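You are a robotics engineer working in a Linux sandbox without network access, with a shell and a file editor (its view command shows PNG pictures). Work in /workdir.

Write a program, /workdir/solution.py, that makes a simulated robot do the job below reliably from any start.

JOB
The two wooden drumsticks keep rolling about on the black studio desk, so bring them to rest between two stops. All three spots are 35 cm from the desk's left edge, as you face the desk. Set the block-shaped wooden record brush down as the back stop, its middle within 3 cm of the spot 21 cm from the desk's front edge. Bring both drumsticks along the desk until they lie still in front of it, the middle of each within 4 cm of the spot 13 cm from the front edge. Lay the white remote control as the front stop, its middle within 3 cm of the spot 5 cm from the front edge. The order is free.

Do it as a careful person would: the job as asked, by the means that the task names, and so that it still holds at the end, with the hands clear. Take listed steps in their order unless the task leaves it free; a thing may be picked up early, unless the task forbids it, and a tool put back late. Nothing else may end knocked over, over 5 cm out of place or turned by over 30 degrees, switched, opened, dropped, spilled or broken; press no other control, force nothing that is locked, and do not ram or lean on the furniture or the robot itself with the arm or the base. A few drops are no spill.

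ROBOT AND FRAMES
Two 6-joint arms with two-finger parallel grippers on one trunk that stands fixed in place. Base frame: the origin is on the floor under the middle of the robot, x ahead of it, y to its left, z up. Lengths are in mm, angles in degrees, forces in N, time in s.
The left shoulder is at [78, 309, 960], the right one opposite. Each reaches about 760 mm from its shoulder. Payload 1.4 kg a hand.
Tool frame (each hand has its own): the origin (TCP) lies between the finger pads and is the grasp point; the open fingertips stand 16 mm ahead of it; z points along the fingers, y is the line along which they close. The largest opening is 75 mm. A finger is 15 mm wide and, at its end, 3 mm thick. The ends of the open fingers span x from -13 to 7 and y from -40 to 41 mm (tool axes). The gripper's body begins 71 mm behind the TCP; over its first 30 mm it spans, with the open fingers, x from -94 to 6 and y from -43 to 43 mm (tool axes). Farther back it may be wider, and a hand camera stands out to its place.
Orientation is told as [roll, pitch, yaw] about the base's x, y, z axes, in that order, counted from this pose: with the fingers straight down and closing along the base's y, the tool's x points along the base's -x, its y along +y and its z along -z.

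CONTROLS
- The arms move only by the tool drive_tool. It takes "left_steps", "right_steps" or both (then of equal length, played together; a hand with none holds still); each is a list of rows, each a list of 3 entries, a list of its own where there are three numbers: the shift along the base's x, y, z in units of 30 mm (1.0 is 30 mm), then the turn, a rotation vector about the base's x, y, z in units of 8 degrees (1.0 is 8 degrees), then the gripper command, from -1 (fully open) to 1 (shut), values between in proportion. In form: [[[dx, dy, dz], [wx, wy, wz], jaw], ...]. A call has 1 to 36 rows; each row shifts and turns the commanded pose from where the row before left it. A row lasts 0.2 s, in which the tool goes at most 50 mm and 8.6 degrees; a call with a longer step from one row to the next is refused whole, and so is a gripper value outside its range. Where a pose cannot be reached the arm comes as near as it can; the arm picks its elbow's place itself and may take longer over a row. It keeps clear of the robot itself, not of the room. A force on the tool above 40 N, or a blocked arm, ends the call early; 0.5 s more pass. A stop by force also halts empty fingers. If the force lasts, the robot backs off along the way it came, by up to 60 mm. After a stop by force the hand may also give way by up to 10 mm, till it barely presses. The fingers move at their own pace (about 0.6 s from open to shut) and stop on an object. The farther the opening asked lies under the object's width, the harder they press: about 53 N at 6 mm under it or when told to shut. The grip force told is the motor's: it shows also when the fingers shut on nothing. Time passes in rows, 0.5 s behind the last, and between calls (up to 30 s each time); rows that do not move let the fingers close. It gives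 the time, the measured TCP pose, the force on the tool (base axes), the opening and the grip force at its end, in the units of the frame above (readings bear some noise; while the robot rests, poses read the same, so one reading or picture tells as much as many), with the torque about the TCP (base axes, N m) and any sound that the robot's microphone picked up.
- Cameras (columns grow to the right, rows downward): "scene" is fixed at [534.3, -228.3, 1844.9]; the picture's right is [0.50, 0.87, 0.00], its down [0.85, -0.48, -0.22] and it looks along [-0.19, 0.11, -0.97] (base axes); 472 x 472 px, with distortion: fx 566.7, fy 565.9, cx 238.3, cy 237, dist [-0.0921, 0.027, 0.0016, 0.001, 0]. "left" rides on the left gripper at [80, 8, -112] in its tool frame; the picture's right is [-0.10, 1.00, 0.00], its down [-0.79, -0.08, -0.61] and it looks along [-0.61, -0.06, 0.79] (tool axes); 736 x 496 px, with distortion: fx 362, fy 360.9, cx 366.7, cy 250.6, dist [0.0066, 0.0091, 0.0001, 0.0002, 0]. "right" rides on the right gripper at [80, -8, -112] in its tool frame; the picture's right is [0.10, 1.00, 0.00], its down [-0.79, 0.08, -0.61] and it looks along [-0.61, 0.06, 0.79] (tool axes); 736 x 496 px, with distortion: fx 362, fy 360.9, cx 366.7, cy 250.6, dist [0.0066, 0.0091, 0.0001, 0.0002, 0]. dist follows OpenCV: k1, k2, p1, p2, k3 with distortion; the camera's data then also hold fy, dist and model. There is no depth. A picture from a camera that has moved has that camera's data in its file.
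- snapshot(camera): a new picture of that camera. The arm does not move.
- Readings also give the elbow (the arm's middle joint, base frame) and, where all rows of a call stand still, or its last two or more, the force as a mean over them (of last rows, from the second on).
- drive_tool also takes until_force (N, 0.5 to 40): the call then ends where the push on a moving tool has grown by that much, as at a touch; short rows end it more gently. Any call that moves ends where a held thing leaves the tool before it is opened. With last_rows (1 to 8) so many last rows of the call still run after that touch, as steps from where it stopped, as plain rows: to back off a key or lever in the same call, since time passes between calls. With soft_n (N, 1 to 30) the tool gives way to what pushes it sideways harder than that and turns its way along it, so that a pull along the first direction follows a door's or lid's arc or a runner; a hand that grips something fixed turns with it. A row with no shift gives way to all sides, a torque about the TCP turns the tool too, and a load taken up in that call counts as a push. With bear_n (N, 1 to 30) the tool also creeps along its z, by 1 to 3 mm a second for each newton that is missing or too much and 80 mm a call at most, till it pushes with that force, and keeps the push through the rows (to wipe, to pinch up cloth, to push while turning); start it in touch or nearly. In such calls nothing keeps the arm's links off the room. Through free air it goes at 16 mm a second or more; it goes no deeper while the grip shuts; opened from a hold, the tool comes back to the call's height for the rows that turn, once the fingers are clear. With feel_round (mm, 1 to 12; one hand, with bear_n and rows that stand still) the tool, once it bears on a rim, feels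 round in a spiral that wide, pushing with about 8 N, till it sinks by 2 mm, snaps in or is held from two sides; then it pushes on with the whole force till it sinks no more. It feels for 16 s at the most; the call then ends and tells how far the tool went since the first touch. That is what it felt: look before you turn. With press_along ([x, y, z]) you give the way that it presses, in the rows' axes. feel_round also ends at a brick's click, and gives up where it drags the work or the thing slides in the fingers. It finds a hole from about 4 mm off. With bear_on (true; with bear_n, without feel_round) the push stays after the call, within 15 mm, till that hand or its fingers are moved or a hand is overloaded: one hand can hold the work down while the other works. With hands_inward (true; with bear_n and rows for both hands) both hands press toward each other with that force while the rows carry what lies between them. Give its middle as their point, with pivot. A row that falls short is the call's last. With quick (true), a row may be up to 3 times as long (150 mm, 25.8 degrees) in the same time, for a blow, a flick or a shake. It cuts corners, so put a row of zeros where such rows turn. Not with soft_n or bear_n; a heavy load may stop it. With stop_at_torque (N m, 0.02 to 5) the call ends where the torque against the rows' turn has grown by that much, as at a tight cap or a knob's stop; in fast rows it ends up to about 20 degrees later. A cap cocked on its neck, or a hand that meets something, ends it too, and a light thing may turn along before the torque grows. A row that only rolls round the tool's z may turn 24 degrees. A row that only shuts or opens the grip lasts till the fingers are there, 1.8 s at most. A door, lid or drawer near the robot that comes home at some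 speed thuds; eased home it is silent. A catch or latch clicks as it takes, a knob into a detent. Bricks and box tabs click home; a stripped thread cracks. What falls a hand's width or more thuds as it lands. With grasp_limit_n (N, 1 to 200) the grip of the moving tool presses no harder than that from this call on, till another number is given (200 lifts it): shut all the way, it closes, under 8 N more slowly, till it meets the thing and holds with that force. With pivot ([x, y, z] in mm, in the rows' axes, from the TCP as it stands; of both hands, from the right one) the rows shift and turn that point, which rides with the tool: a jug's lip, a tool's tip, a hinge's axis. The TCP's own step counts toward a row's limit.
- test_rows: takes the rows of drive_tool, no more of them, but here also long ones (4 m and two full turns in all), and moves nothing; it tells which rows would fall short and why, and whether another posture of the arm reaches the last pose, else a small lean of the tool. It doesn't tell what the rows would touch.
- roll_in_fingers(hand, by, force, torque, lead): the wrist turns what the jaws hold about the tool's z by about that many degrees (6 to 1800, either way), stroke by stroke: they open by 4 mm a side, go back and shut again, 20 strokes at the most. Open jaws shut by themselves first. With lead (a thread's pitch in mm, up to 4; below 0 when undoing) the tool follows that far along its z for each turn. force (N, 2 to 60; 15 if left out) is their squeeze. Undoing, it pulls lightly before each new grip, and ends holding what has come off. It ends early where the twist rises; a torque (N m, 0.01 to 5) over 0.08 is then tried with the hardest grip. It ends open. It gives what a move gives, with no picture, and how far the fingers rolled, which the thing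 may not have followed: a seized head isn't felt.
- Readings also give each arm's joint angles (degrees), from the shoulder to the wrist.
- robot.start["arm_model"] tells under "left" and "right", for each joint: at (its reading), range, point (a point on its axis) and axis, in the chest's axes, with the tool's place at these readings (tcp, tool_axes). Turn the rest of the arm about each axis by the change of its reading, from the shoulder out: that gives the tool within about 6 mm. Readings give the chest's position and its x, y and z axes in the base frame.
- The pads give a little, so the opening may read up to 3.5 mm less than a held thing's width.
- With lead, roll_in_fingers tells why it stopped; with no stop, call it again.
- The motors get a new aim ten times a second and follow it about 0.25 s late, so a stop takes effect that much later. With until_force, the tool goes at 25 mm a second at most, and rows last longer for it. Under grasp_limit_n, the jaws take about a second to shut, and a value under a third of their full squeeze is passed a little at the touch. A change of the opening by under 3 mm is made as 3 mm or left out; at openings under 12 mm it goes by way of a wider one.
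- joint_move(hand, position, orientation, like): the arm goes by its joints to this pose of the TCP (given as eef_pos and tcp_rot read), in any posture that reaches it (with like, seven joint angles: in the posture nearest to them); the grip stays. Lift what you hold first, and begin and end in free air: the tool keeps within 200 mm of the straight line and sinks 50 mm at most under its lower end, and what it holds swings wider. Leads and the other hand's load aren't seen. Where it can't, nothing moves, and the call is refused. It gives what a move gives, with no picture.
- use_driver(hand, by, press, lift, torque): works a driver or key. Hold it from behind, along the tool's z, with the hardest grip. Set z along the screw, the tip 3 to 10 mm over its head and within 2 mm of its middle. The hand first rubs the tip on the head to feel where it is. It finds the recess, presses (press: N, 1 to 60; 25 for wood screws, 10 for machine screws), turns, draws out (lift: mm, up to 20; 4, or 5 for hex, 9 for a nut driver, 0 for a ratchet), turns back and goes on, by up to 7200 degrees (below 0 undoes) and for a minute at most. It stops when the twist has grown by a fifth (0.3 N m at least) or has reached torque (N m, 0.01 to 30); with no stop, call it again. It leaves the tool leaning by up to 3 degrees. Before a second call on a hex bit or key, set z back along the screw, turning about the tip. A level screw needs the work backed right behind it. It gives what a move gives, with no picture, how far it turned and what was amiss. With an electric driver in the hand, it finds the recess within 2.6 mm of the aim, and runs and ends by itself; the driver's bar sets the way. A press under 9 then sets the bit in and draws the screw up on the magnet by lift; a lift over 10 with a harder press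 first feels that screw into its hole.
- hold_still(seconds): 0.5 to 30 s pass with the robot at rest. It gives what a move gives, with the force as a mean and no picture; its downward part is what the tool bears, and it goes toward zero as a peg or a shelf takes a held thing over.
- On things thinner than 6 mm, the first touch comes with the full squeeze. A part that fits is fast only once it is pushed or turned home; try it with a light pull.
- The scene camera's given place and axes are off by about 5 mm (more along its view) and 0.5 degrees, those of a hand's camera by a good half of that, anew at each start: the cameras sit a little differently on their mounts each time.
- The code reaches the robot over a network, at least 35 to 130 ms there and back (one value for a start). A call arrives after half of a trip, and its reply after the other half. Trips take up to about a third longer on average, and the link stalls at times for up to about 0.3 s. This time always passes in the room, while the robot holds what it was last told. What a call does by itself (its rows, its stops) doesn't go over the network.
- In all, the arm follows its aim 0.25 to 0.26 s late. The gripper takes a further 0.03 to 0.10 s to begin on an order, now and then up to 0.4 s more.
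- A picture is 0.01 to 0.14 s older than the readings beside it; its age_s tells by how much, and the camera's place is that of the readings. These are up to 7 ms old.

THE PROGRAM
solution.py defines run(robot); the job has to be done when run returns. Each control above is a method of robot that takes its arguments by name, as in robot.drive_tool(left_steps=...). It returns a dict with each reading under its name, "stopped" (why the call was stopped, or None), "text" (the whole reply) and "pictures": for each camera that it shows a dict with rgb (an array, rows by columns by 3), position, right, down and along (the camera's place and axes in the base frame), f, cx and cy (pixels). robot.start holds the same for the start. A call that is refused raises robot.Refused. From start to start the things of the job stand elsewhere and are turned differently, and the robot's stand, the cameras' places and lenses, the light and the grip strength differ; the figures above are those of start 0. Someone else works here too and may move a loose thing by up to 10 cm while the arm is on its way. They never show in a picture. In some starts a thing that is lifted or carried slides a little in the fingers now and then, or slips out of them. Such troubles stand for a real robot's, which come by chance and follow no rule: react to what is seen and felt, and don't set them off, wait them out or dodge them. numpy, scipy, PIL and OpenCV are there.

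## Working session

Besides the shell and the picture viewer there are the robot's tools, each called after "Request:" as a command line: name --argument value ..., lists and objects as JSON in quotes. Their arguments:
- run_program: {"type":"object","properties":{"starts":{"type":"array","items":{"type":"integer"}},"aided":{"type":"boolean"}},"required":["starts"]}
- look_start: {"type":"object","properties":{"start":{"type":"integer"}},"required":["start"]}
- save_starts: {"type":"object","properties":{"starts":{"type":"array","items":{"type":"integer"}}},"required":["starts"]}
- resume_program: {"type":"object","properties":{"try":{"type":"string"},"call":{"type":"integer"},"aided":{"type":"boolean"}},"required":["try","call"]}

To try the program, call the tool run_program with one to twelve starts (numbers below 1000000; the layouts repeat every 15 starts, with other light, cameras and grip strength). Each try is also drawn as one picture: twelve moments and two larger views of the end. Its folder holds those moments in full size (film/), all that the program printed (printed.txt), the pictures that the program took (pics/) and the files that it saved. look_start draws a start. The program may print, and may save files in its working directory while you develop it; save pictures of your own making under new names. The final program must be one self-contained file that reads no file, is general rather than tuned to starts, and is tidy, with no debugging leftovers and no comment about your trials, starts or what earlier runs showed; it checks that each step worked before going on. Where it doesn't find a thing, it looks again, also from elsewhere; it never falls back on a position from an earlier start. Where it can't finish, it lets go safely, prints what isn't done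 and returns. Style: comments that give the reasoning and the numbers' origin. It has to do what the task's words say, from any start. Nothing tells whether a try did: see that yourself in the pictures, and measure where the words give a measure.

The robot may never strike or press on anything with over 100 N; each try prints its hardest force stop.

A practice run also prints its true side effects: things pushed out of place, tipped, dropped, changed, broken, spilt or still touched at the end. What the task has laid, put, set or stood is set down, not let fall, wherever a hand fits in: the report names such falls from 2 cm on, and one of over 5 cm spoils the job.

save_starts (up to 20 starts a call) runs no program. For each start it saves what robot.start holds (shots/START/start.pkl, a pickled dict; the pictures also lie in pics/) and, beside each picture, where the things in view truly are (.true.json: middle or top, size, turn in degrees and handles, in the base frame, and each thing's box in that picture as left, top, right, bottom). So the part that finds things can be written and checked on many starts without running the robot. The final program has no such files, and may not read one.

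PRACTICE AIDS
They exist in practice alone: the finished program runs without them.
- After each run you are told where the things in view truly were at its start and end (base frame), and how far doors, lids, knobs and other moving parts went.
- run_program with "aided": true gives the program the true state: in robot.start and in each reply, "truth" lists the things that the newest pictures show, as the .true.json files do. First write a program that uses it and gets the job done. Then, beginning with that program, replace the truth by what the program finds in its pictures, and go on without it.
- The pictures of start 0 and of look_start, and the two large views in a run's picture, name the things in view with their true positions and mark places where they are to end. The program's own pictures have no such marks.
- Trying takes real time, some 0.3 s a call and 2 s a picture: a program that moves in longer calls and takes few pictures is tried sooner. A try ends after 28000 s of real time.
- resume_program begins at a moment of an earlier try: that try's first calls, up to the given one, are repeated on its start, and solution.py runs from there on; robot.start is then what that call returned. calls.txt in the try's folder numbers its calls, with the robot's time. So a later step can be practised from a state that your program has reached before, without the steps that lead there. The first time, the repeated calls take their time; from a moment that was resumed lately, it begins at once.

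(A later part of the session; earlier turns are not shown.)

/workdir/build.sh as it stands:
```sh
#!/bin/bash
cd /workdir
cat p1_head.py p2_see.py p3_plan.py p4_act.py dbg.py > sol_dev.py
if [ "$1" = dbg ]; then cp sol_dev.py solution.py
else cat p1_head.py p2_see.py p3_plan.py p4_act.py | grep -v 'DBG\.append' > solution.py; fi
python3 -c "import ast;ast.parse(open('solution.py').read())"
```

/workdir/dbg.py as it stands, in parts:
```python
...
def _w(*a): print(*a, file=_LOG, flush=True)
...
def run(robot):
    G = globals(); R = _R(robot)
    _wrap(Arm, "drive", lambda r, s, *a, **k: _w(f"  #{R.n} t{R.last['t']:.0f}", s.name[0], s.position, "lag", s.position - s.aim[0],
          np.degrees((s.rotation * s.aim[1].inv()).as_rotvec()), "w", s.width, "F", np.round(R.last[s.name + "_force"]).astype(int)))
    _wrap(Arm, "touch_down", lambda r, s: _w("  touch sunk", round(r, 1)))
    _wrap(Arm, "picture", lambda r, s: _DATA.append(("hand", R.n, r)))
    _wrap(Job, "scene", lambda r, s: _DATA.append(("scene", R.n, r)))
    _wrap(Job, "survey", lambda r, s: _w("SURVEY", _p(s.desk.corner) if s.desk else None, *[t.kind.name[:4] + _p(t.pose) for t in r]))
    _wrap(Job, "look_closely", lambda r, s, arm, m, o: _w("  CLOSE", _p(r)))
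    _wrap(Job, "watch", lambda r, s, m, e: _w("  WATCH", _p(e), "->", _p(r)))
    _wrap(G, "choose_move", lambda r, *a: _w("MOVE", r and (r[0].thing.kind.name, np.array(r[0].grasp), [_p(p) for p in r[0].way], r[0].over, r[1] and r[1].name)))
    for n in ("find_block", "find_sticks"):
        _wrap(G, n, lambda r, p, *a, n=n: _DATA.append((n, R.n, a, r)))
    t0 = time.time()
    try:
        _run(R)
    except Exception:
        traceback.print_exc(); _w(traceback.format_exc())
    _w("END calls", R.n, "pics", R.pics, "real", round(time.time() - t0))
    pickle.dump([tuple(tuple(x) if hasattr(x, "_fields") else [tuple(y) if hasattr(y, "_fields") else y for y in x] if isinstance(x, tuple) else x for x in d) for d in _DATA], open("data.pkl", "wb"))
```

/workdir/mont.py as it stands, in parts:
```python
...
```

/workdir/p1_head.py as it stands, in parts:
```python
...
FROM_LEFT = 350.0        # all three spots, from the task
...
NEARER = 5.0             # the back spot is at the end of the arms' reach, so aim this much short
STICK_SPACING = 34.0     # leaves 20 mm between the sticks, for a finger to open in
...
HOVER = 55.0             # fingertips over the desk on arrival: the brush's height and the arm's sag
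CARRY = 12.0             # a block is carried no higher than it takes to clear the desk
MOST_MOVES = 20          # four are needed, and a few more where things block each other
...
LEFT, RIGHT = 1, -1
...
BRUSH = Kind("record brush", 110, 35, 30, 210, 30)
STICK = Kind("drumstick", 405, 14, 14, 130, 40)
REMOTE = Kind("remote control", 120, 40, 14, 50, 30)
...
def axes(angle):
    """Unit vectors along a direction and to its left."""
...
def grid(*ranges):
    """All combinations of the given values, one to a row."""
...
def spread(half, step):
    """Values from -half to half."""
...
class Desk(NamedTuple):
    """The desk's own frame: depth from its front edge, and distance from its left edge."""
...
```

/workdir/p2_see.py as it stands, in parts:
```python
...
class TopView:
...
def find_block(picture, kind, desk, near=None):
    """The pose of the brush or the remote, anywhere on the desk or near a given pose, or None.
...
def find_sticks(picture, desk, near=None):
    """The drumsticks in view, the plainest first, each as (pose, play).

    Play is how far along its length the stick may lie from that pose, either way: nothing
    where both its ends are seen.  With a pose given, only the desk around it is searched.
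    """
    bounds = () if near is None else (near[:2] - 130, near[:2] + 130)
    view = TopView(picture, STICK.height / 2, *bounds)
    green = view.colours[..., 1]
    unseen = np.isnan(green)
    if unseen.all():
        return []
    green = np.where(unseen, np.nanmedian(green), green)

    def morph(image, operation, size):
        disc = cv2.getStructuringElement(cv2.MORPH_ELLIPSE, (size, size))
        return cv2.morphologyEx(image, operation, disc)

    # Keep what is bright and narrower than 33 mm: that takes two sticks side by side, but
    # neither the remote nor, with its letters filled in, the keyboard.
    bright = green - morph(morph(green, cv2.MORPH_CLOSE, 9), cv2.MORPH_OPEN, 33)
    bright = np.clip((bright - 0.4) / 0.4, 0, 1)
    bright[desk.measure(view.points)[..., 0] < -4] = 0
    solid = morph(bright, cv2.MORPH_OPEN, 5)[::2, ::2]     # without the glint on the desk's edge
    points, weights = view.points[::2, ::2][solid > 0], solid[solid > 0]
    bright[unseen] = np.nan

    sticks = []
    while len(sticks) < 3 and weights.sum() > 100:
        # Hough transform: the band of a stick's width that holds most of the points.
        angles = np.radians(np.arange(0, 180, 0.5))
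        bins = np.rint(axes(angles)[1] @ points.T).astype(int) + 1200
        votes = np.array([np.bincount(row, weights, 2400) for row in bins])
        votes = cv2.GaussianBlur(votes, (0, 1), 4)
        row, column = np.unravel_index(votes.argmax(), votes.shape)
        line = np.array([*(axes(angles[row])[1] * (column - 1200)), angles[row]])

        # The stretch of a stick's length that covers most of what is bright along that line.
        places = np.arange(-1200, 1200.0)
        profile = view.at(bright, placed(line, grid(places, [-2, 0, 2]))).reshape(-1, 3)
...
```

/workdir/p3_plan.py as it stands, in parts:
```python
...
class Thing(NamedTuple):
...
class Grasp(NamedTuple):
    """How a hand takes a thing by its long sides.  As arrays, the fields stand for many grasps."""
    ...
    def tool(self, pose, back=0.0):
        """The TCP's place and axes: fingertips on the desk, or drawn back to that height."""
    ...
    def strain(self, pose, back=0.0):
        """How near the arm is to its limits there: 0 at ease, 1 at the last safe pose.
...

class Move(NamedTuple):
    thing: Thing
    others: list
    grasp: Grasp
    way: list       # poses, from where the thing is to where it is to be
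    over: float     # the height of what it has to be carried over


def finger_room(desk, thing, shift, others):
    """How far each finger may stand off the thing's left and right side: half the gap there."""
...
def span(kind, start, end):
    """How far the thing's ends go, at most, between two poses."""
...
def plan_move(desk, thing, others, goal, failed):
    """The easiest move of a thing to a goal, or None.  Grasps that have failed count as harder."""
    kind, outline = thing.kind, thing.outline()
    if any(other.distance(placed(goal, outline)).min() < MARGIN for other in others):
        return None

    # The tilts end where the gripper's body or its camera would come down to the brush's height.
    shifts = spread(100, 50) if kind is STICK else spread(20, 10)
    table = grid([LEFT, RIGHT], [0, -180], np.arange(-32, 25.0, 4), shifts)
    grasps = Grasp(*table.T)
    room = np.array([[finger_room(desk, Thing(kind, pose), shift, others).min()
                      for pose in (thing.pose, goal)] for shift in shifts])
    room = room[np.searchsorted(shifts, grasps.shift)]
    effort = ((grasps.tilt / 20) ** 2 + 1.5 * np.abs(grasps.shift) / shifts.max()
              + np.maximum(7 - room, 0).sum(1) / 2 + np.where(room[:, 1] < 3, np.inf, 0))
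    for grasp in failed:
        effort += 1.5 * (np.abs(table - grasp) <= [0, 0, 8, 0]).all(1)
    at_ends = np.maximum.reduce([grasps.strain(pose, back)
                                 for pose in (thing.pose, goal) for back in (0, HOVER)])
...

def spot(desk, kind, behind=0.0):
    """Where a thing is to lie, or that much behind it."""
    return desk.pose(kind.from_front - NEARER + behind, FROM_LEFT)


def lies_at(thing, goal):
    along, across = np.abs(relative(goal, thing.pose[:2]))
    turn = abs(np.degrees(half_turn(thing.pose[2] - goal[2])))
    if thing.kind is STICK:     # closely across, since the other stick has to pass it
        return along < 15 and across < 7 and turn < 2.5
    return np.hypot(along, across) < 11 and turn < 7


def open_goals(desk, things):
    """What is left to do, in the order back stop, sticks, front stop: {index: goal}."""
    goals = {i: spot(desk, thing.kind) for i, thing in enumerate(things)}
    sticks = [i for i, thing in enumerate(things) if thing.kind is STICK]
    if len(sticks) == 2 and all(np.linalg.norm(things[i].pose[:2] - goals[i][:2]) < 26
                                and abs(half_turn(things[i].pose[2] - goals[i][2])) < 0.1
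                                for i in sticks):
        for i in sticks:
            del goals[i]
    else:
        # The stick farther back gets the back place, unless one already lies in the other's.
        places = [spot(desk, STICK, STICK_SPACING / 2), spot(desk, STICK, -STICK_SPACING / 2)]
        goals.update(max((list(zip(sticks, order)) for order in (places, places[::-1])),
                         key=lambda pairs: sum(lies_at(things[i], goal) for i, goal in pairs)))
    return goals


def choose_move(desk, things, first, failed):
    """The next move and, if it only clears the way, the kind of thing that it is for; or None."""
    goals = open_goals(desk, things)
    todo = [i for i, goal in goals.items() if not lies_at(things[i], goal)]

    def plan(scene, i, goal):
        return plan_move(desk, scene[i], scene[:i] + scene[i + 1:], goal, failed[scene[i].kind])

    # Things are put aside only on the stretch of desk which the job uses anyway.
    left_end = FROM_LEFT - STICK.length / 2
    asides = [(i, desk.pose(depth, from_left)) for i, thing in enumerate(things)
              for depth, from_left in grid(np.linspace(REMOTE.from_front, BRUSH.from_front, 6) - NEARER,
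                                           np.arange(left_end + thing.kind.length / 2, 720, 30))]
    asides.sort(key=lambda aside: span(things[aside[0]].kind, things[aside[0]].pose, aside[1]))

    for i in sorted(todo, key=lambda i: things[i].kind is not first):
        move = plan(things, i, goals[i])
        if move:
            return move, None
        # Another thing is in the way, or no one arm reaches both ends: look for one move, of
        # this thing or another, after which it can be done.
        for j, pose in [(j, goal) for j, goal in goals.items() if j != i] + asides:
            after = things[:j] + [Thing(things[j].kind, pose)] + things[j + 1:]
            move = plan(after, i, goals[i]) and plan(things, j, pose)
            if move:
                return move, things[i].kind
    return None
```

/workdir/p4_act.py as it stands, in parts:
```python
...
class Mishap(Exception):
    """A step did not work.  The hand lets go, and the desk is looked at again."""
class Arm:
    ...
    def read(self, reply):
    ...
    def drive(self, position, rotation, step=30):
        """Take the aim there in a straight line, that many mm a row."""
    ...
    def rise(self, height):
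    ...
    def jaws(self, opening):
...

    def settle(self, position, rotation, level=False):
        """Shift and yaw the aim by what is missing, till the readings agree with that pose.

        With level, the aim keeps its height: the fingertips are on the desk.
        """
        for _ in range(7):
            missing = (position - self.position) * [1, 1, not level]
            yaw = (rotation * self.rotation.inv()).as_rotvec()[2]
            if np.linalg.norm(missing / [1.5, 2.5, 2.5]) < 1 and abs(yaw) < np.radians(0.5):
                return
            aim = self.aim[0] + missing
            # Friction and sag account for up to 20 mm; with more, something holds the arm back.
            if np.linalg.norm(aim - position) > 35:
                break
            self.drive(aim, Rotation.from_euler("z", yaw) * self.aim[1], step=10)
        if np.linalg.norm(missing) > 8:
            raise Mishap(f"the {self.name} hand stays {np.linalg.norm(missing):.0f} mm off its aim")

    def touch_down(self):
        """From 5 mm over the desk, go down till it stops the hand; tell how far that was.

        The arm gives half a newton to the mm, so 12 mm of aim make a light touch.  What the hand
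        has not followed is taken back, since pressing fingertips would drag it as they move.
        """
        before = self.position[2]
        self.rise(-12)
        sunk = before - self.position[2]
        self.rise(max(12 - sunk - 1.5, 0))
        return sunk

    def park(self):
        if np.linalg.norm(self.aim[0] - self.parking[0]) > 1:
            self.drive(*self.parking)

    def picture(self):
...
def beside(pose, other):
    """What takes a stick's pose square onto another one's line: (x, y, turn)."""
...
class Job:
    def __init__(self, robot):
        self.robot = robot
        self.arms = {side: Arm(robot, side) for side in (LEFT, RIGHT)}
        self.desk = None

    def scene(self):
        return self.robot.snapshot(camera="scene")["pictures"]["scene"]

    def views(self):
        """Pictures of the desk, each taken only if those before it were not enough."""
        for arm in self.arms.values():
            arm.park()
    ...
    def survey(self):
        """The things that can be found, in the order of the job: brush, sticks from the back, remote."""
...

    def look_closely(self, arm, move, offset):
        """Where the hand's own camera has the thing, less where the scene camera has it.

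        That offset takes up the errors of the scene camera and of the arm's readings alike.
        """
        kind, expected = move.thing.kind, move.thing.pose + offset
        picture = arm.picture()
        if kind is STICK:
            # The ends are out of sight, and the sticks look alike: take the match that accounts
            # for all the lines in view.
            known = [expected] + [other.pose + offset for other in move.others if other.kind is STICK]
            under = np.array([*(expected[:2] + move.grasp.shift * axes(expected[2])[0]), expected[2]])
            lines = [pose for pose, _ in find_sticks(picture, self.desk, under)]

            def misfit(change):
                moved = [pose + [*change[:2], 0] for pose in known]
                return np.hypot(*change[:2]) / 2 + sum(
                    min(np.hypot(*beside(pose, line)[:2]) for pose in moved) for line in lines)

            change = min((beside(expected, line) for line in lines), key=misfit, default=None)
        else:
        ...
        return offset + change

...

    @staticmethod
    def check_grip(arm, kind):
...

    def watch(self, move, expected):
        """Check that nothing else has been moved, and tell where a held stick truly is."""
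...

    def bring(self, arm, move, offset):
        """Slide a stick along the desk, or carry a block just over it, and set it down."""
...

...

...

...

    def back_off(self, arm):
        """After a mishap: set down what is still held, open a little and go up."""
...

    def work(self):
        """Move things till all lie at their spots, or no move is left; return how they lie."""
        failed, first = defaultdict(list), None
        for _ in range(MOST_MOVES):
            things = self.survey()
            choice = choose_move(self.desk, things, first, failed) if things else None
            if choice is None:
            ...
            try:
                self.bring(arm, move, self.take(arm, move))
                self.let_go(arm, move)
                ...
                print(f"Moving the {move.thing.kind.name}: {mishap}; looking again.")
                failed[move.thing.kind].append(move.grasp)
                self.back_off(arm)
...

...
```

```bash
cd /workdir && python3 - <<'E'
import re
s=open('p4_act.py').read()
a=s.index('    def settle(self'); b=s.index('    def park(self')
s=s[:a]+'''    def settle(self, position, rotation, level=False):
        """Shift and yaw the aim by what is missing, till the readings agree with that pose.

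        It has to be close only along the closing line.  With level, the aim keeps its height,
        since the fingertips are on the desk.
        """
        # The joints stick and then slip a little too far, so later corrections are held back.
        for share in (1, 0.8, 0.7, 0.7, 0.7, 0.7, 0):
            missing = (position - self.position) * [1, 1, not level]
            yaw = (rotation * self.rotation.inv()).as_rotvec()[2]
            sideways = abs(missing @ rotation.apply([0, 1, 0]))
            if sideways < 2.2 and np.linalg.norm(missing) < 6 and abs(yaw) < np.radians(0.7):
                return
            aim = self.aim[0] + share * missing
            # Friction and sag account for up to 20 mm; with more, something holds the arm back.
            if not share or np.linalg.norm(aim - position) > 35:
                break
            self.drive(aim, Rotation.from_euler("z", share * yaw) * self.aim[1], step=10)
        if np.linalg.norm(missing) > 12:
            raise Mishap(f"the {self.name} hand stays {np.linalg.norm(missing):.0f} mm off its aim")

    def touch_down(self, expected):
        """Go down till the desk stops the hand; tell how far over the expected height that is.

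        The arm gives way by 2 mm for each newton, so 7 mm too low is a light touch.  What the hand
        has not followed is taken back and 3 mm more, which the joints' friction holds: fingertips
        that press on the desk would drag the hand aside as they move.
        """
        lowest = expected - 7
        self.rise(lowest - self.position[2])
        self.rise(self.position[2] - lowest + 3)
        return self.position[2] - expected

'''+s[b:]

s=s.replace('''        self.desk = None

    def scene(self):
        return self.robot.snapshot(camera="scene")["pictures"]["scene"]
''','''        self.desk = None
        self.camera_error = np.zeros(3)
        self.failed = defaultdict(list)      # for each kind of thing, the grasps that went wrong

    def scene(self):
        picture = self.robot.snapshot(camera="scene")["pictures"]["scene"]
        return {**picture, "position": picture["position"] - self.camera_error}
''')
a=s.index('    def look_closely(self'); b=s.index('    @staticmethod')
s=s[:a]+'''    def look_closely(self, arm, move, offset, within):
        """Where the hand's own camera has the thing, less where the scene camera has it.

        That offset takes up the errors of the scene camera and of the arm's readings alike.  If it
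        is not within so many mm of the one given, the thing has moved.
        """
        kind, expected = move.thing.kind, move.thing.pose + offset
        picture = arm.picture()
        if kind is STICK:
            # The ends are out of sight, and the sticks look alike: take the match that accounts
            # for all the lines in view.
            known = [expected] + [other.pose + offset for other in move.others if other.kind is STICK]
            under = np.array([*(expected[:2] + move.grasp.shift * axes(expected[2])[0]), expected[2]])
            lines = [pose for pose, _ in find_sticks(picture, self.desk, under)]

            def misfit(change):
                moved = [pose + [*change[:2], 0] for pose in known]
                return np.hypot(*change[:2]) / 2 + sum(
                    min(np.hypot(*beside(pose, line)[:2]) for pose in moved) for line in lines)

            change = min((beside(expected, line) for line in lines), key=misfit, default=None)
        else:
            pose = find_block(picture, kind, self.desk, expected)
            change = None if pose is None else pose - expected
        # The hand is told to be up to 6 degrees off its readings; twice that is no such error.
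        if change is None or np.hypot(*change[:2]) > within or abs(change[2]) > np.radians(12):
            raise Mishap(f"the {kind.name} is no longer where it was seen")
        return offset + change

    def line_up(self, arm, move, within):
        """Bring the open fingers just over the thing; return the offset of the close look."""
        (kind, pose), grasp = move.thing, move.grasp
        arm.opening = kind.width + finger_room(self.desk, move.thing, grasp.shift, move.others).sum()
        arm.drive(*grasp.tool(pose, HOVER))
        offset = self.look_closely(arm, move, np.zeros(3), within)
        # The hand's error of angle counts less from close by, and a thing still on the move shows.
        arm.settle(*grasp.tool(pose + offset, kind.height + 10))
        return self.look_closely(arm, move, offset, 10)

    def gauge(self):
        """Find the scene camera's error, up to 25 mm, by a close look at the remote or the brush.

        The far spot is near the end of the arms' reach, so the plan has to know where it truly is.
        """
        things = self.survey()
        for attempt in range(4):
            moves = [plan_move(self.desk, thing, things[:i] + things[i + 1:], thing.pose, [])
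                     for i, thing in enumerate(things) if thing.kind is not STICK]
            moves = [move for move in moves if move]
            if not moves:
                return
            move = moves[-1 - attempt % len(moves)]
            arm = self.arms[move.grasp.side]
            try:
                offset = self.line_up(arm, move, 40)[:2]
            except Mishap:
                offset = None
            self.back_off(arm)
            things = self.survey()
            if offset is not None and any(
                    thing.kind is move.thing.kind and span(thing.kind, thing.pose, move.thing.pose) < 4
                    for thing in things):
                self.camera_error[:2] -= offset
                self.desk = Desk(self.desk.corner + [*offset, 0])
                return

    def take(self, arm, move):
        """Grip the thing where it lies; return the offset of the close look and the desk's height."""
        (kind, pose), grasp = move.thing, move.grasp
        # The arms' own errors come to some 15 mm; if that was too strict once, allow more.
        offset = self.line_up(arm, move, min(18 + 5 * len(self.failed[kind]), 40))
        room = finger_room(self.desk, move.thing, grasp.shift, move.others)
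        between = pose + offset + [*(axes(pose[2])[1] * (room[0] - room[1]) / 2), 0]
        for back in (kind.height + 10, 5):
            arm.settle(*grasp.tool(between, back))
        ground = arm.touch_down(grasp.tool(between)[0][2])
        if ground > 10:
            raise Mishap("a finger has come down on something")
        arm.jaws(0)
        self.check_grip(arm, kind)
        return offset, ground

'''+s[b:]
a=s.index('    def bring(self'); b=s.index('    def back_off(self')
s=s[:a]+'''    def bring(self, arm, move, offset, ground):
        """Slide a stick along the desk, or carry a block just over it, and set it down."""
        kind, grasp = move.thing.kind, move.grasp
        stations = [move.way[0]]
        for start, end in zip(move.way, move.way[1:]):
            stations.extend(np.linspace(start, end, int(np.ceil(span(kind, start, end) / 90)) + 1)[1:])

        def go(pose, lift):
            position, rotation = grasp.tool(pose + offset)
            arm.settle(position + [0, 0, ground + lift], rotation, level=kind is STICK)
            self.check_grip(arm, kind)

        if kind is STICK:
            # One degree at the hand is 4 mm at the stick's ends, so the scene camera steers.
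            for station in stations[1:] + stations[-1:]:
                held = grasp.held(arm.position, arm.rotation)
                offset = held - self.watch(move, held - offset)
                go(station, 0)
        else:
            for station in stations:
                go(station, move.over + CARRY)
                self.watch(move, station)
            go(stations[-1], 5)
        arm.touch_down(grasp.tool(stations[-1])[0][2] + ground)

    def let_go(self, arm, move):
        """Open the fingers as far as there is room, and draw them straight back."""
        kind, grasp = move.thing.kind, move.grasp
        room = finger_room(self.desk, Thing(kind, move.way[-1]), grasp.shift, move.others)
        held = grasp.held(arm.position, arm.rotation)
        arm.jaws(kind.width + 2 * room.min())
        # A rising hand trails its aim towards the robot, by about 3 mm.
        arm.drive(grasp.tool(held, HOVER + 10)[0] + [3, 0, 0], arm.aim[1], step=10)

'''+s[b:]
s=s.replace('''        failed, first = defaultdict(list), None
''','''        self.gauge()
        first = None
''').replace("things, first, failed) if","things, first, self.failed) if").replace("                failed[move.thing.kind]","                self.failed[move.thing.kind]").replace("self.bring(arm, move, self.take(arm, move))","self.bring(arm, move, *self.take(arm, move))")
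open('p4_act.py','w').write(s)

s=open('p1_head.py').read()
s=s.replace("CARRY = 12.0 ","CARRY = 14.0 ")
s=re.sub(r"NEARER = .*\n","",s)
open('p1_head.py','w').write(s)

s=open('p3_plan.py').read()
a=s.index('def spot(desk'); b=s.index('def lies_at')
s=s[:a]+'''def shortfall(desk):
    """How far short of the spots to aim: the brush's is at the end of the arms' reach.

    It takes up half of the stops' tolerance at the most, and is the same for all three spots.
    """
    grasps = Grasp(*grasp_table(BRUSH).T)
    return next((short for short in range(5, 15, 2)
                 if grasps.strain(desk.pose(BRUSH.from_front - short, FROM_LEFT), HOVER).min() < 0.87), 15)


'''+s[b:]
s=s.replace('''    goals = {i: spot(desk, thing.kind) for i, thing in enumerate(things)}
''','''    short = shortfall(desk)
    goals = {i: desk.pose(thing.kind.from_front - short, FROM_LEFT) for i, thing in enumerate(things)}
''').replace('''        places = [spot(desk, STICK, STICK_SPACING / 2), spot(desk, STICK, -STICK_SPACING / 2)]
''','''        places = [desk.pose(STICK.from_front - short + behind, FROM_LEFT)
                  for behind in (STICK_SPACING / 2, -STICK_SPACING / 2)]
''').replace('''np.linspace(REMOTE.from_front, BRUSH.from_front, 6) - NEARER,''','''np.linspace(REMOTE.from_front, BRUSH.from_front - 15, 6),''')
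s=s.replace('''    # The tilts end where the gripper's body or its camera would come down to the brush's height.
    shifts = spread(100, 50) if kind is STICK else spread(20, 10)
    table = grid([LEFT, RIGHT], [0, -180], np.arange(-32, 25.0, 4), shifts)
    grasps = Grasp(*table.T)
''','''    table = grasp_table(kind)
    grasps = Grasp(*table.T)
    shifts = np.unique(grasps.shift)
''').replace('''class Move(NamedTuple):''','''def grasp_table(kind):
    """The grasps to choose from, one to a row.

    The tilts end where the gripper's camera or its body would come down to the brush's height.
    """
    shifts = spread(100, 50) if kind is STICK else spread(20, 10)
    return grid([LEFT, RIGHT], [0, -180], np.arange(-32, 25.0, 4), shifts)


class Move(NamedTuple):''')
open('p3_plan.py','w').write(s)

s=open('p2_see.py').read()
s=s.replace('''    green = view.colours[..., 1]
    unseen = np.isnan(green)
    if unseen.all():
        return []
    green = np.where(unseen, np.nanmedian(green), green)
''','''    # The pale wood is bright in both red and green; the floor and the lamps' glare in only one.
    pale = view.colours[..., :2].min(-1)
    unseen = np.isnan(pale)
    if unseen.all():
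        return []
    pale = np.where(unseen, np.nanmedian(pale), pale)
''').replace("bright = green - morph(morph(green,","bright = pale - morph(morph(pale,")
s=s.replace('''        angles = np.radians(np.arange(0, 180, 0.5))
        bins''','''        angles = np.radians(spread(90, 0.5)) if near is None else near[2] + np.radians(spread(20, 0.5))
        bins''')
open('p2_see.py','w').write(s)
s=open('dbg.py').read()
s=s.replace('lambda r, s: _w("  touch sunk", round(r, 1))','lambda r, s, e: _w("  touch", round(r, 1))').replace("lambda r, s, arm, m, o:","lambda r, s, arm, m, o, w:")
open('dbg.py','w').write(s)
E
./build.sh dbg; python3 t_scene.py 0 30; python3 t_plan.py | grep -E "=>" | tr -d '\n'
```

```text
3 [-4.2 -0.1  0.2  nan  nan  nan -3.5 -2.   0.7 -4.1 -3.2 -0.1] 2 [4, 4] [672.38, 0.43, 0.2, 361.55, 307.52, 88.73, 58.47]
7 [ 0.  -2.6 -0.   nan  nan  nan -2.6 -5.3 -0.3 -2.7 -5.8  0.2] 2 [4, 5] [707.98, 0.42, 0.24, 394.23, 380.28, 39.68]
8 [ -3.8   5.2   0.4  -1.6   5.2  -0.4  -4.3 -17.9  -0.3  -4.5 -52.6  -0.3] 2 [28, 64] [676.64, 0.43, 0.42, 366.83, 232.14, 61.24, 36.66]
9 [-4.1 -1.8  0.7 -2.8 -0.2  0.4 -4.6 19.6  0.3 -3.7 89.9 -0.1] 2 [22, 94] [507.68, 0.47, 0.4, 370.18, 250.09, 83.0, 0.22]
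14 [-4.1 -0.2  0.4 -1.8  0.2 -0.3 -3.3 -2.3  0.1 -2.8 36.  -0.1] 2 [36, 4] [730.6, 0.47, 0.45, 361.13, 347.85, 29.05]
16 [ -2.2   3.3  -0.6  -0.    5.2  -0.2  -3.5 -57.9  -0.3  -3.2   3.5  -0.3] 2 [62, 4] [704.27, 0.44, 0.41, 281.29, 234.85, 64.81, 27.47]
19 [ -1.9   3.5   0.1  -1.4   4.6  -0.4  -2.9   6.5  -0.2  -3.2 -21.2  -0.3] 2 [4, 26] [689.46, 0.41, 0.43, 424.47, 329.1, 41.51]
20 [-4.5 -2.2  0.5 -2.7 -4.5  1.7 -5.7 -2.   0.1 -5.6 -2.4 -0.3] 2 [2, 2] [823.98, 0.37, 0.34, 420.44, 435.32, 54.9]
24 [ -2.4  -0.6   0.3  -0.7   1.6   0.2  -3.3   1.   -0.   -4.2 -64.1  -0.3] 2 [4, 64] [776.53, 0.42, 0.36, 314.37, 238.71, 68.0, 50.02]
26 [-2.4  5.  -0.1 -0.2  4.7 -0.6 -3.8 10.2 -0.3 -3.4  9.2 -0.2] 2 [2, 2] [592.87, 0.39, 0.43, 387.11, 314.47, 75.94, 38.51]
27 [ -4.1   0.7  -0.2   nan   nan   nan  -4.1  -2.4  -0.6  -4.9 -18.1  -0.1] 2 [4, 16] [647.18, 0.39, 0.24, 344.79, 239.95, 51.72]
med [-2.6  0.7  0.  -0.8  1.1 -0.4 -3.7  0.2 -0.3 -3.9  1.5 -0.3]
mad [0.9 2.1 0.4 0.9 1.5 0.3 0.7 4.2 0.2 0.8 5.1 0.2]
3.565096211433411
  => 5  => 4  => 4  => 4  => 4  => 4  => 5  => 5  => 4  => 4  => 5  => 5  => 4  => 4  => 5
```

Request:
run_program --starts '[101,105,115,112]' --aided true

```text
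start 101: the program ran to its end; ended at 198 s after 122 calls; force stops 0; side effects: none; picture: runs/009_start101/film.png
truly, at the start (base frame, mm): velvet brush middle [513.0, 72.0, 795.0], turned -90.0 degrees; studio desk top [490.0, -520.0, 780.0], turned -90.0 degrees; drumstick middle [430.0, -293.0, 787.0], turned -90.0 degrees; drumstick middle [366.0, -239.0, 787.0], turned 93.0 degrees; remote control middle [378.0, 178.0, 787.0], turned -160.0 degrees; remote control brightness seven key middle [373.0, 191.0, 794.0], slid to -0.0 (shut 0.0, open 1.0); remote control brightness six key middle [384.0, 195.0, 794.0], slid to -0.0 (shut 0.0, open 1.0); remote control brightness eight key middle [362.0, 187.0, 794.0], slid to -0.0 (shut 0.0, open 1.0); music keyboard lowest g key middle [376.0, -251.0, 643.0], turned to -0.0 degrees (shut 0.0, open 4.0); music keyboard lowest f key middle [383.0, -226.0, 643.0], turned to -0.0 degrees (shut 0.0, open 4.0); music keyboard lowest a key middle [376.0, -274.0, 643.0], turned to -0.0 degrees (shut 0.0, open 4.0); music keyboard lowest e key middle [383.0, -205.0, 643.0], turned to -0.0 degrees (shut 0.0, open 4.0); music keyboard lowest f sharp key middle [415.0, -239.0, 649.0], turned to -0.0 degrees (shut 0.0, open 4.0); music keyboard lowest g sharp key middle [415.0, -263.0, 649.0], turned to -0.0 degrees (shut 0.0, open 4.0); music keyboard lowest d key middle [376.0, -180.0, 643.0], turned to -0.0 degrees (shut 0.0, open 4.0); music keyboard lowest d sharp key middle [415.0, -192.0, 649.0], turned to -0.0 degrees (shut 0.0, open 4.0)
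truly, at the end (base frame, mm): velvet brush middle [552.0, -51.0, 795.0], turned -87.0 degrees; studio desk top [490.0, -520.0, 780.0], turned -90.0 degrees; drumstick middle [496.0, -46.0, 787.0], turned -90.0 degrees; drumstick middle [458.0, -54.0, 787.0], turned 90.0 degrees; remote control middle [389.0, -56.0, 787.0], turned -180.0 degrees; music keyboard low g key middle [376.0, -415.0, 643.0], turned to -0.0 degrees (shut 0.0, open 4.0); music keyboard low a key middle [376.0, -439.0, 643.0], turned to -0.0 degrees (shut 0.0, open 4.0); music keyboard low d key middle [376.0, -345.0, 643.0], turned to -0.0 degrees (shut 0.0, open 4.0); music keyboard low f key middle [383.0, -390.0, 643.0], turned to -0.0 degrees (shut 0.0, open 4.0); music keyboard low e key middle [383.0, -370.0, 643.0], turned to -0.0 degrees (shut 0.0, open 4.0); music keyboard low b key middle [383.0, -464.0, 643.0], turned to -0.0 degrees (shut 0.0, open 4.0); music keyboard middle c key middle [383.0, -484.0, 643.0], turned to -0.0 degrees (shut 0.0, open 4.0); music keyboard low c key middle [383.0, -320.0, 643.0], turned to -0.0 degrees (shut 0.0, open 4.0); remote control pink key middle [378.0, -96.0, 794.0], slid to -0.0 (shut 0.0, open 1.0); music keyboard middle d key middle [376.0, -509.0, 643.0], turned to -0.0 degrees (shut 0.0, open 4.0); music keyboard low f sharp key middle [415.0, -404.0, 649.0], turned to -0.0 degrees (shut 0.0, open 4.0)
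truly, parts that move: remote control brightness seven key slides from 0 (shut) to 1 (open) mm: -0 at the start, -0 to -0 on the way, -0 at the end; remote control brightness six key slides from 0 (shut) to 1 (open) mm: -0 at the start, -0 to -0 on the way, -0 at the end; remote control brightness eight key slides from 0 (shut) to 1 (open) mm: -0 at the start, -0 to -0 on the way, -0 at the end; music keyboard lowest g key turns from 0 (shut) to 4 (open) degrees: -0 at the start, -0 to -0 on the way, -0 at the end; music keyboard lowest f key turns from 0 (shut) to 4 (open) degrees: -0 at the start, -0 to -0 on the way, -0 at the end; music keyboard lowest a key turns from 0 (shut) to 4 (open) degrees: -0 at the start, -0 to -0 on the way, -0 at the end; music keyboard lowest e key turns from 0 (shut) to 4 (open) degrees: -0 at the start, -0 to -0 on the way, -0 at the end; music keyboard lowest f sharp key turns from 0 (shut) to 4 (open) degrees: -0 at the start, -0 to -0 on the way, -0 at the end
Moving the record brush: the record brush is no longer where it was seen; looking again.
Moving the drumstick: the record brush has been moved; looking again.
Moving the drumstick: the record brush has been moved; looking again.
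Done: record brush 10 mm from its spot.
Done: drumstick 17 mm from its spot.
Done: drumstick 24 mm from its spot.
Done: remote control 13 mm from its spot.

start 105: the program ran to its end; ended at 347 s after 215 calls; force stops 0; side effects: none; picture: runs/009_start105/film.png
truly, at the start (base frame, mm): velvet brush middle [530.0, 21.0, 795.0], turned -90.0 degrees; studio desk top [490.0, -520.0, 780.0], turned -90.0 degrees; drumstick middle [430.0, -293.0, 787.0], turned -90.0 degrees; drumstick middle [385.0, -293.0, 787.0], turned -90.0 degrees; remote control middle [414.0, 173.0, 787.0], turned -160.0 degrees; remote control pink key middle [417.0, 131.0, 794.0], slid to -0.0 (shut 0.0, open 1.0); remote control brightness two key middle [411.0, 148.0, 794.0], slid to -0.0 (shut 0.0, open 1.0); remote control blue key middle [428.0, 135.0, 794.0], slid to -0.0 (shut 0.0, open 1.0); remote control brightness one key middle [422.0, 152.0, 794.0], slid to -0.0 (shut 0.0, open 1.0); remote control teal key middle [439.0, 139.0, 794.0], slid to -0.0 (shut 0.0, open 1.0); remote control white key middle [432.0, 156.0, 794.0], slid to -0.0 (shut 0.0, open 1.0); music keyboard lowest g key middle [376.0, -251.0, 643.0], turned to -0.0 degrees (shut 0.0, open 4.0); notebook cover middle [550.0, 225.0, 791.0], turned to -0.0 degrees (shut 0.0, open 180.0); music keyboard lowest f key middle [383.0, -226.0, 643.0], turned to -0.0 degrees (shut 0.0, open 4.0); music keyboard lowest e key middle [383.0, -205.0, 643.0], turned to -0.0 degrees (shut 0.0, open 4.0); music keyboard lowest f sharp key middle [415.0, -239.0, 649.0], turned to -0.0 degrees (shut 0.0, open 4.0)
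truly, at the end (base frame, mm): velvet brush middle [551.0, -53.0, 795.0], turned -88.0 degrees; studio desk top [490.0, -520.0, 780.0], turned -90.0 degrees; drumstick middle [498.0, -61.0, 787.0], turned -89.0 degrees; drumstick middle [461.0, -64.0, 787.0], turned -90.0 degrees; remote control middle [389.0, -56.0, 787.0], turned -179.0 degrees; music keyboard low g key middle [376.0, -415.0, 643.0], turned to -0.0 degrees (shut 0.0, open 4.0); music keyboard low a key middle [376.0, -439.0, 643.0], turned to -0.0 degrees (shut 0.0, open 4.0); music keyboard low f key middle [383.0, -390.0, 643.0], turned to -0.0 degrees (shut 0.0, open 4.0); music keyboard low d key middle [376.0, -345.0, 643.0], turned to -0.0 degrees (shut 0.0, open 4.0); music keyboard low e key middle [383.0, -370.0, 643.0], turned to -0.0 degrees (shut 0.0, open 4.0); music keyboard low b key middle [383.0, -464.0, 643.0], turned to -0.0 degrees (shut 0.0, open 4.0); music keyboard middle c key middle [383.0, -484.0, 643.0], turned to -0.0 degrees (shut 0.0, open 4.0); music keyboard middle d key middle [376.0, -509.0, 643.0], turned to -0.0 degrees (shut 0.0, open 4.0); music keyboard low c key middle [383.0, -320.0, 643.0], turned to -0.0 degrees (shut 0.0, open 4.0); music keyboard low f sharp key middle [415.0, -404.0, 649.0], turned to -0.0 degrees (shut 0.0, open 4.0); music keyboard low g sharp key middle [415.0, -427.0, 649.0], turned to -0.0 degrees (shut 0.0, open 4.0)
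truly, parts that move: remote control pink key slides from 0 (shut) to 1 (open) mm: -0 at the start, -0 to 0.5 on the way, -0 at the end; remote control brightness two key slides from 0 (shut) to 1 (open) mm: -0 at the start, -0 to -0 on the way, -0 at the end; remote control blue key slides from 0 (shut) to 1 (open) mm: -0 at the start, -0 to 1 on the way, -0 at the end; remote control brightness one key slides from 0 (shut) to 1 (open) mm: -0 at the start, -0 to -0 on the way, -0 at the end; remote control teal key slides from 0 (shut) to 1 (open) mm: -0 at the start, -0 to -0 on the way, -0 at the end; remote control white key slides from 0 (shut) to 1 (open) mm: -0 at the start, -0 to -0 on the way, -0 at the end; music keyboard lowest g key turns from 0 (shut) to 4 (open) degrees: -0 at the start, -0 to -0 on the way, -0 at the end; notebook cover turns from 0 (shut) to 180 (open) degrees: -0 at the start, -0 to -0 on the way, -0 at the end
Moving the drumstick: the record brush has been moved; looking again.
Moving the drumstick: the record brush has been moved; looking again.
Moving the drumstick: the record brush has been moved; looking again.
Moving the drumstick: the record brush has been moved; looking again.
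Moving the drumstick: the record brush has been moved; looking again.
Moving the remote control: the left arm was stopped: stopped in row 4 (left hand): the held thing left the tool; the commanded pose is now the measured one; looking again.
Done: record brush 14 mm from its spot.
Done: drumstick 15 mm from its spot.
Done: drumstick 23 mm from its spot.
Done: remote control 12 mm from its spot.

start 115: the program ran to its end; ended at 441 s after 291 calls; force stops 0; side effects: none; picture: runs/009_start115/film.png
truly, at the start (base frame, mm): velvet brush middle [373.0, -40.0, 795.0], turned -90.0 degrees; studio desk top [490.0, -570.0, 780.0], turned -90.0 degrees; drumstick middle [430.0, -343.0, 787.0], turned -90.0 degrees; drumstick middle [383.0, -336.0, 787.0], turned -95.0 degrees; remote control middle [417.0, 120.0, 787.0], turned -160.0 degrees; remote control brightness two key middle [414.0, 95.0, 794.0], slid to -0.0 (shut 0.0, open 1.0); remote control brightness five key middle [408.0, 112.0, 794.0], slid to -0.0 (shut 0.0, open 1.0); remote control pink key middle [420.0, 78.0, 794.0], slid to -0.0 (shut 0.0, open 1.0); remote control brightness eight key middle [401.0, 129.0, 794.0], slid to -0.0 (shut 0.0, open 1.0); remote control brightness one key middle [425.0, 99.0, 794.0], slid to -0.0 (shut 0.0, open 1.0); remote control brightness four key middle [418.0, 116.0, 794.0], slid to -0.0 (shut 0.0, open 1.0); remote control blue key middle [431.0, 82.0, 794.0], slid to -0.0 (shut 0.0, open 1.0); remote control brightness seven key middle [412.0, 133.0, 794.0], slid to -0.0 (shut 0.0, open 1.0); remote control white key middle [435.0, 103.0, 794.0], slid to -0.0 (shut 0.0, open 1.0); remote control brightness three key middle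 [429.0, 120.0, 794.0], slid to -0.0 (shut 0.0, open 1.0); remote control teal key middle [442.0, 86.0, 794.0], slid to -0.0 (shut 0.0, open 1.0)
truly, at the end (base frame, mm): velvet brush middle [557.0, -100.0, 795.0], turned -86.0 degrees; studio desk top [490.0, -570.0, 780.0], turned -90.0 degrees; drumstick middle [493.0, -101.0, 787.0], turned -90.0 degrees; drumstick middle [461.0, -109.0, 787.0], turned -90.0 degrees; remote control middle [398.0, -99.0, 787.0], turned -179.0 degrees; remote control pink key middle [387.0, -139.0, 794.0], slid to -0.0 (shut 0.0, open 1.0); remote control blue key middle [398.0, -139.0, 794.0], slid to -0.0 (shut 0.0, open 1.0); remote control brightness two key middle [386.0, -121.0, 794.0], slid to -0.0 (shut 0.0, open 1.0); remote control teal key middle [410.0, -139.0, 794.0], slid to -0.0 (shut 0.0, open 1.0); music keyboard low d key middle [376.0, -395.0, 643.0], turned to -0.0 degrees (shut 0.0, open 4.0); remote control brightness one key middle [398.0, -121.0, 794.0], slid to -0.0 (shut 0.0, open 1.0); music keyboard low c key middle [383.0, -370.0, 643.0], turned to -0.0 degrees (shut 0.0, open 4.0); music keyboard low e key middle [383.0, -420.0, 643.0], turned to -0.0 degrees (shut 0.0, open 4.0); music keyboard lowest a key middle [376.0, -324.0, 643.0], turned to -0.0 degrees (shut 0.0, open 4.0); music keyboard lowest b key middle [383.0, -349.0, 643.0], turned to -0.0 degrees (shut 0.0, open 4.0); music keyboard low g key middle [376.0, -465.0, 643.0], turned to -0.0 degrees (shut 0.0, open 4.0)
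truly, parts that move: remote control brightness two key slides from 0 (shut) to 1 (open) mm: -0 at the start, -0 to -0 on the way, -0 at the end; remote control brightness five key slides from 0 (shut) to 1 (open) mm: -0 at the start, -0 to -0 on the way, -0 at the end; remote control pink key slides from 0 (shut) to 1 (open) mm: -0 at the start, -0 to -0 on the way, -0 at the end; remote control brightness eight key slides from 0 (shut) to 1 (open) mm: -0 at the start, -0 to -0 on the way, -0 at the end; remote control brightness one key slides from 0 (shut) to 1 (open) mm: -0 at the start, -0 to -0 on the way, -0 at the end; remote control brightness four key slides from 0 (shut) to 1 (open) mm: -0 at the start, -0 to -0 on the way, -0 at the end; remote control blue key slides from 0 (shut) to 1 (open) mm: -0 at the start, -0 to -0 on the way, -0 at the end; remote control brightness seven key slides from 0 (shut) to 1 (open) mm: -0 at the start, -0 to -0 on the way, -0 at the end
Moving the drumstick: the record brush has been moved; looking again.
Moving the drumstick: the record brush has been moved; looking again.
Moving the drumstick: the record brush has been moved; looking again.
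Moving the drumstick: the record brush has been moved; looking again.
Moving the drumstick: the record brush has been moved; looking again.
Moving the drumstick: the record brush has been moved; looking again.
Moving the drumstick: the record brush has been moved; looking again.
Done: record brush 6 mm from its spot.
Done: drumstick 11 mm from its spot.
Done: drumstick 22 mm from its spot.
Done: remote control 7 mm from its spot.

start 112: the program ran to its end; ended at 337 s after 226 calls; force stops 0; side effects: none; picture: runs/009_start112/film.png
truly, at the start (base frame, mm): velvet brush middle [555.0, 25.0, 795.0], turned -90.0 degrees; studio desk top [490.0, -570.0, 780.0], turned -90.0 degrees; drumstick middle [465.0, -325.0, 787.0], turned -92.0 degrees; drumstick middle [381.0, -292.0, 787.0], turned 91.0 degrees; remote control middle [384.0, 159.0, 787.0], turned -160.0 degrees; remote control brightness seven key middle [379.0, 172.0, 794.0], slid to -0.0 (shut 0.0, open 1.0); remote control brightness six key middle [390.0, 176.0, 794.0], slid to -0.0 (shut 0.0, open 1.0); remote control brightness eight key middle [368.0, 168.0, 794.0], slid to -0.0 (shut 0.0, open 1.0); music keyboard lowest g key middle [376.0, -301.0, 643.0], turned to -0.0 degrees (shut 0.0, open 4.0); remote control brightness four key middle [385.0, 155.0, 794.0], slid to -0.0 (shut 0.0, open 1.0); music keyboard lowest f key middle [383.0, -276.0, 643.0], turned to -0.0 degrees (shut 0.0, open 4.0); remote control brightness three key middle [396.0, 159.0, 794.0], slid to -0.0 (shut 0.0, open 1.0); remote control brightness five key middle [375.0, 151.0, 794.0], slid to -0.0 (shut 0.0, open 1.0); music keyboard lowest e key middle [383.0, -255.0, 643.0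], turned to -0.0 degrees (shut 0.0, open 4.0); music keyboard lowest f sharp key middle [415.0, -289.0, 649.0], turned to -0.0 degrees (shut 0.0, open 4.0); music keyboard lowest a key middle [376.0, -324.0, 643.0], turned to -0.0 degrees (shut 0.0, open 4.0)
truly, at the end (base frame, mm): velvet brush middle [563.0, -98.0, 795.0], turned -89.0 degrees; studio desk top [490.0, -570.0, 780.0], turned -90.0 degrees; drumstick middle [497.0, -107.0, 787.0], turned -89.0 degrees; drumstick middle [466.0, -107.0, 787.0], turned 89.0 degrees; remote control middle [402.0, -109.0, 787.0], turned 179.0 degrees; remote control pink key middle [390.0, -148.0, 794.0], slid to -0.0 (shut 0.0, open 1.0); remote control blue key middle [401.0, -149.0, 794.0], slid to -0.0 (shut 0.0, open 1.0); remote control brightness two key middle [390.0, -130.0, 794.0], slid to -0.0 (shut 0.0, open 1.0); remote control teal key middle [413.0, -149.0, 794.0], slid to -0.0 (shut 0.0, open 1.0); music keyboard low d key middle [376.0, -395.0, 643.0], turned to -0.0 degrees (shut 0.0, open 4.0); remote control brightness one key middle [402.0, -131.0, 794.0], slid to -0.0 (shut 0.0, open 1.0); music keyboard low e key middle [383.0, -420.0, 643.0], turned to -0.0 degrees (shut 0.0, open 4.0); music keyboard low g key middle [376.0, -465.0, 643.0], turned to -0.0 degrees (shut 0.0, open 4.0); music keyboard low c key middle [383.0, -370.0, 643.0], turned to -0.0 degrees (shut 0.0, open 4.0); music keyboard low f key middle [383.0, -440.0, 643.0], turned to -0.0 degrees (shut 0.0, open 4.0); remote control brightness five key middle [390.0, -112.0, 794.0], slid to -0.0 (shut 0.0, open 1.0)
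truly, parts that move: remote control brightness seven key slides from 0 (shut) to 1 (open) mm: -0 at the start, -0 to -0 on the way, -0 at the end; remote control brightness six key slides from 0 (shut) to 1 (open) mm: -0 at the start, -0 to -0 on the way, -0 at the end; remote control brightness eight key slides from 0 (shut) to 1 (open) mm: -0 at the start, -0 to -0 on the way, -0 at the end; music keyboard lowest g key turns from 0 (shut) to 4 (open) degrees: -0 at the start, -0 to -0 on the way, -0 at the end; remote control brightness four key slides from 0 (shut) to 1 (open) mm: -0 at the start, -0 to -0 on the way, -0 at the end; music keyboard lowest f key turns from 0 (shut) to 4 (open) degrees: -0 at the start, -0 to -0 on the way, -0 at the end; remote control brightness three key slides from 0 (shut) to 1 (open) mm: -0 at the start, -0 to -0 on the way, -0 at the end; remote control brightness five key slides from 0 (shut) to 1 (open) mm: -0 at the start, -0 to -0 on the way, -0 at the end
Moving the record brush: the record brush is no longer where it was seen; looking again.
Moving the record brush: the record brush is no longer where it was seen; looking again.
Moving the record brush: the record brush is no longer where it was seen; looking again.
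Moving the drumstick: the record brush has been moved; looking again.
Moving the drumstick: the record brush has been moved; looking again.
Moving the drumstick: the record brush has been moved; looking again.
Done: record brush 10 mm from its spot.
Done: drumstick 13 mm from its spot.
Done: drumstick 18 mm from its spot.
Done: remote control 4 mm from its spot.
```

```bash
cd /workdir
grep -nE "^(MOVE|SURVEY|  MISHAP|  STOP|END)" runs/009_start105/log.txt | cut -c1-210; grep -E "snap" runs/009_start105/log.txt | sed 's/velv.*remo/remo/' | cut -c1-70 | awk '{k=$4$5$6$7; if(k!=p) print; p=k}'
```

```text
10:SURVEY (354.3,288.8,-0.5) reco(529.1,14.9,90.0) drum(425.3,-298.0,89.2) drum(379.8,-297.3,89.2) remo(415.9,168.2,109.1)
27:SURVEY (354.3,288.8,-0.5) reco(529.1,14.9,89.7) drum(425.3,-298.0,89.2) drum(379.8,-297.3,89.2) remo(415.5,168.5,108.8)
34:SURVEY (354.0,275.7,-0.5) reco(528.9,1.9,89.5) drum(425.0,-311.0,89.2) drum(379.6,-310.3,89.2) remo(415.5,155.1,108.9)
35:MOVE ('record brush', array([ -1.,   0., -32.,   0.]), ['(528.9,1.9,89.5)', '(556.0,-76.0,89.5)'], 0.0, None)
84:SURVEY (354.0,275.7,-0.5) reco(548.3,-72.9,90.9) drum(425.0,-311.0,89.2) drum(379.6,-310.3,89.2) remo(415.3,155.6,108.8)
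85:MOVE ('drumstick', array([ -1.,   0., -16.,   0.]), ['(425.0,-311.0,89.2)', '(425.9,-211.0,89.2)', '(491.8,-211.5,89.5)', '(493.0,-75.5,89.5)'], 0.0, None)
140:  MISHAP in watch the record brush has been moved
151:SURVEY (354.0,275.7,-0.5) reco(548.0,-72.7,90.1) drum(495.6,-146.5,89.9) drum(379.5,-310.3,89.1) remo(415.6,155.2,108.8)
152:MOVE ('drumstick', array([ -1.,   0., -12., -50.]), ['(495.6,-146.5,89.9)', '(495.6,-146.5,89.9)', '(492.4,-146.5,89.5)', '(493.0,-75.5,89.5)'], 0.0, None)
187:  MISHAP in watch the record brush has been moved
198:SURVEY (354.0,275.7,-0.5) reco(548.1,-72.8,90.4) drum(495.8,-78.5,90.0) drum(379.5,-310.3,89.2) remo(415.5,155.1,108.9)
199:MOVE ('remote control', array([   1., -180.,   -4.,    0.]), ['(415.5,155.1,108.9)', '(402.2,67.8,89.5)'], 0.0, 'drumstick')
251:SURVEY (354.0,275.7,-0.5) reco(548.0,-72.8,90.2) drum(495.8,-78.5,90.0) drum(379.6,-309.7,89.1) remo(405.3,73.7,89.7)
252:MOVE ('drumstick', array([-1.,  0., -4.,  0.]), ['(379.6,-309.7,89.1)', '(379.6,-309.7,89.1)', '(457.0,-310.3,89.5)', '(459.0,-75.2,89.5)'], 0.0, None)
296:  MISHAP in watch the record brush has been moved
307:SURVEY (354.0,275.7,-0.5) reco(548.1,-72.9,90.4) drum(496.0,-79.0,90.0) drum(461.4,-153.0,89.9) remo(405.2,73.6,89.6)
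308:MOVE ('drumstick', array([ -1.,   0.,   0., -50.]), ['(461.4,-153.0,89.9)', '(461.4,-153.0,89.9)', '(458.3,-153.0,89.5)', '(459.0,-75.2,89.5)'], 0.0, None)
328:  MISHAP in watch the record brush has been moved
339:SURVEY (354.0,275.7,-0.5) reco(548.1,-72.7,90.3) drum(496.0,-79.0,90.0) drum(461.8,-153.0,90.0) remo(405.3,73.7,89.7)
340:MOVE ('drumstick', array([  -1.,    0.,   -4., -100.]), ['(461.8,-153.0,90.0)', '(461.8,-153.0,90.0)', '(458.3,-153.0,89.5)', '(459.0,-75.2,89.5)'], 0.0, None)
374:  MISHAP in watch the record brush has been moved
385:SURVEY (354.0,275.7,-0.5) reco(548.0,-72.4,90.0) drum(496.0,-78.5,90.0) drum(458.9,-80.5,89.6) remo(405.2,73.5,89.6)
386:MOVE ('remote control', array([   1., -180.,  -20.,    0.]), ['(405.2,73.5,89.6)', '(396.0,-74.6,89.5)'], 0.0, None)
411:  STOP t: 283.9
429:  MISHAP in drive the left arm was stopped: stopped in row 4 (left hand): the held thing left the tool; the commanded pose is now the measured one
453:SURVEY (354.0,275.7,-0.5) reco(547.6,-72.9,89.7) drum(495.3,-78.5,89.8) drum(458.3,-80.5,89.5) remo(415.2,61.7,88.9)
454:MOVE ('remote control', array([ -1.,   0., -20.,   0.]), ['(415.2,61.7,88.9)', '(396.0,-74.6,89.5)'], 0.0, None)
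511:SURVEY (354.0,275.7,-0.5) reco(547.5,-72.9,89.6) drum(495.3,-78.5,89.8) drum(458.3,-80.5,89.6) remo(388.7,-73.7,90.2)
512:MOVE None
519:SURVEY (354.0,275.7,-0.5) reco(547.4,-72.8,89.7) drum(495.3,-78.5,89.8) drum(458.3,-80.5,89.6) remo(388.8,-73.7,90.2)
520:END calls 215 pics 60 real 312
  #3 snap1 scene remo[414, 173, 787]20
  #93 snap27 scene remo[414, 174, 798]20/t1
  #97 snap28 scene remo[410, 131, 802]10/t1
  #99 snap29 scene remo[405, 93, 797]1/t1
  #106 snap30 scene remo[405, 91, 787]0
  #175 snap50 scene remo[404, 91, 803]0/t2
  #181 snap51 scene remo[411, 77, 787]0
  #199 snap56 scene remo[410, 80, 801]1
  #203 snap57 scene remo[400, 13, 802]1/t1
  #205 snap58 scene remo[389, -54, 805]1/t1
  #213 snap59 scene remo[389, -56, 787]1
```

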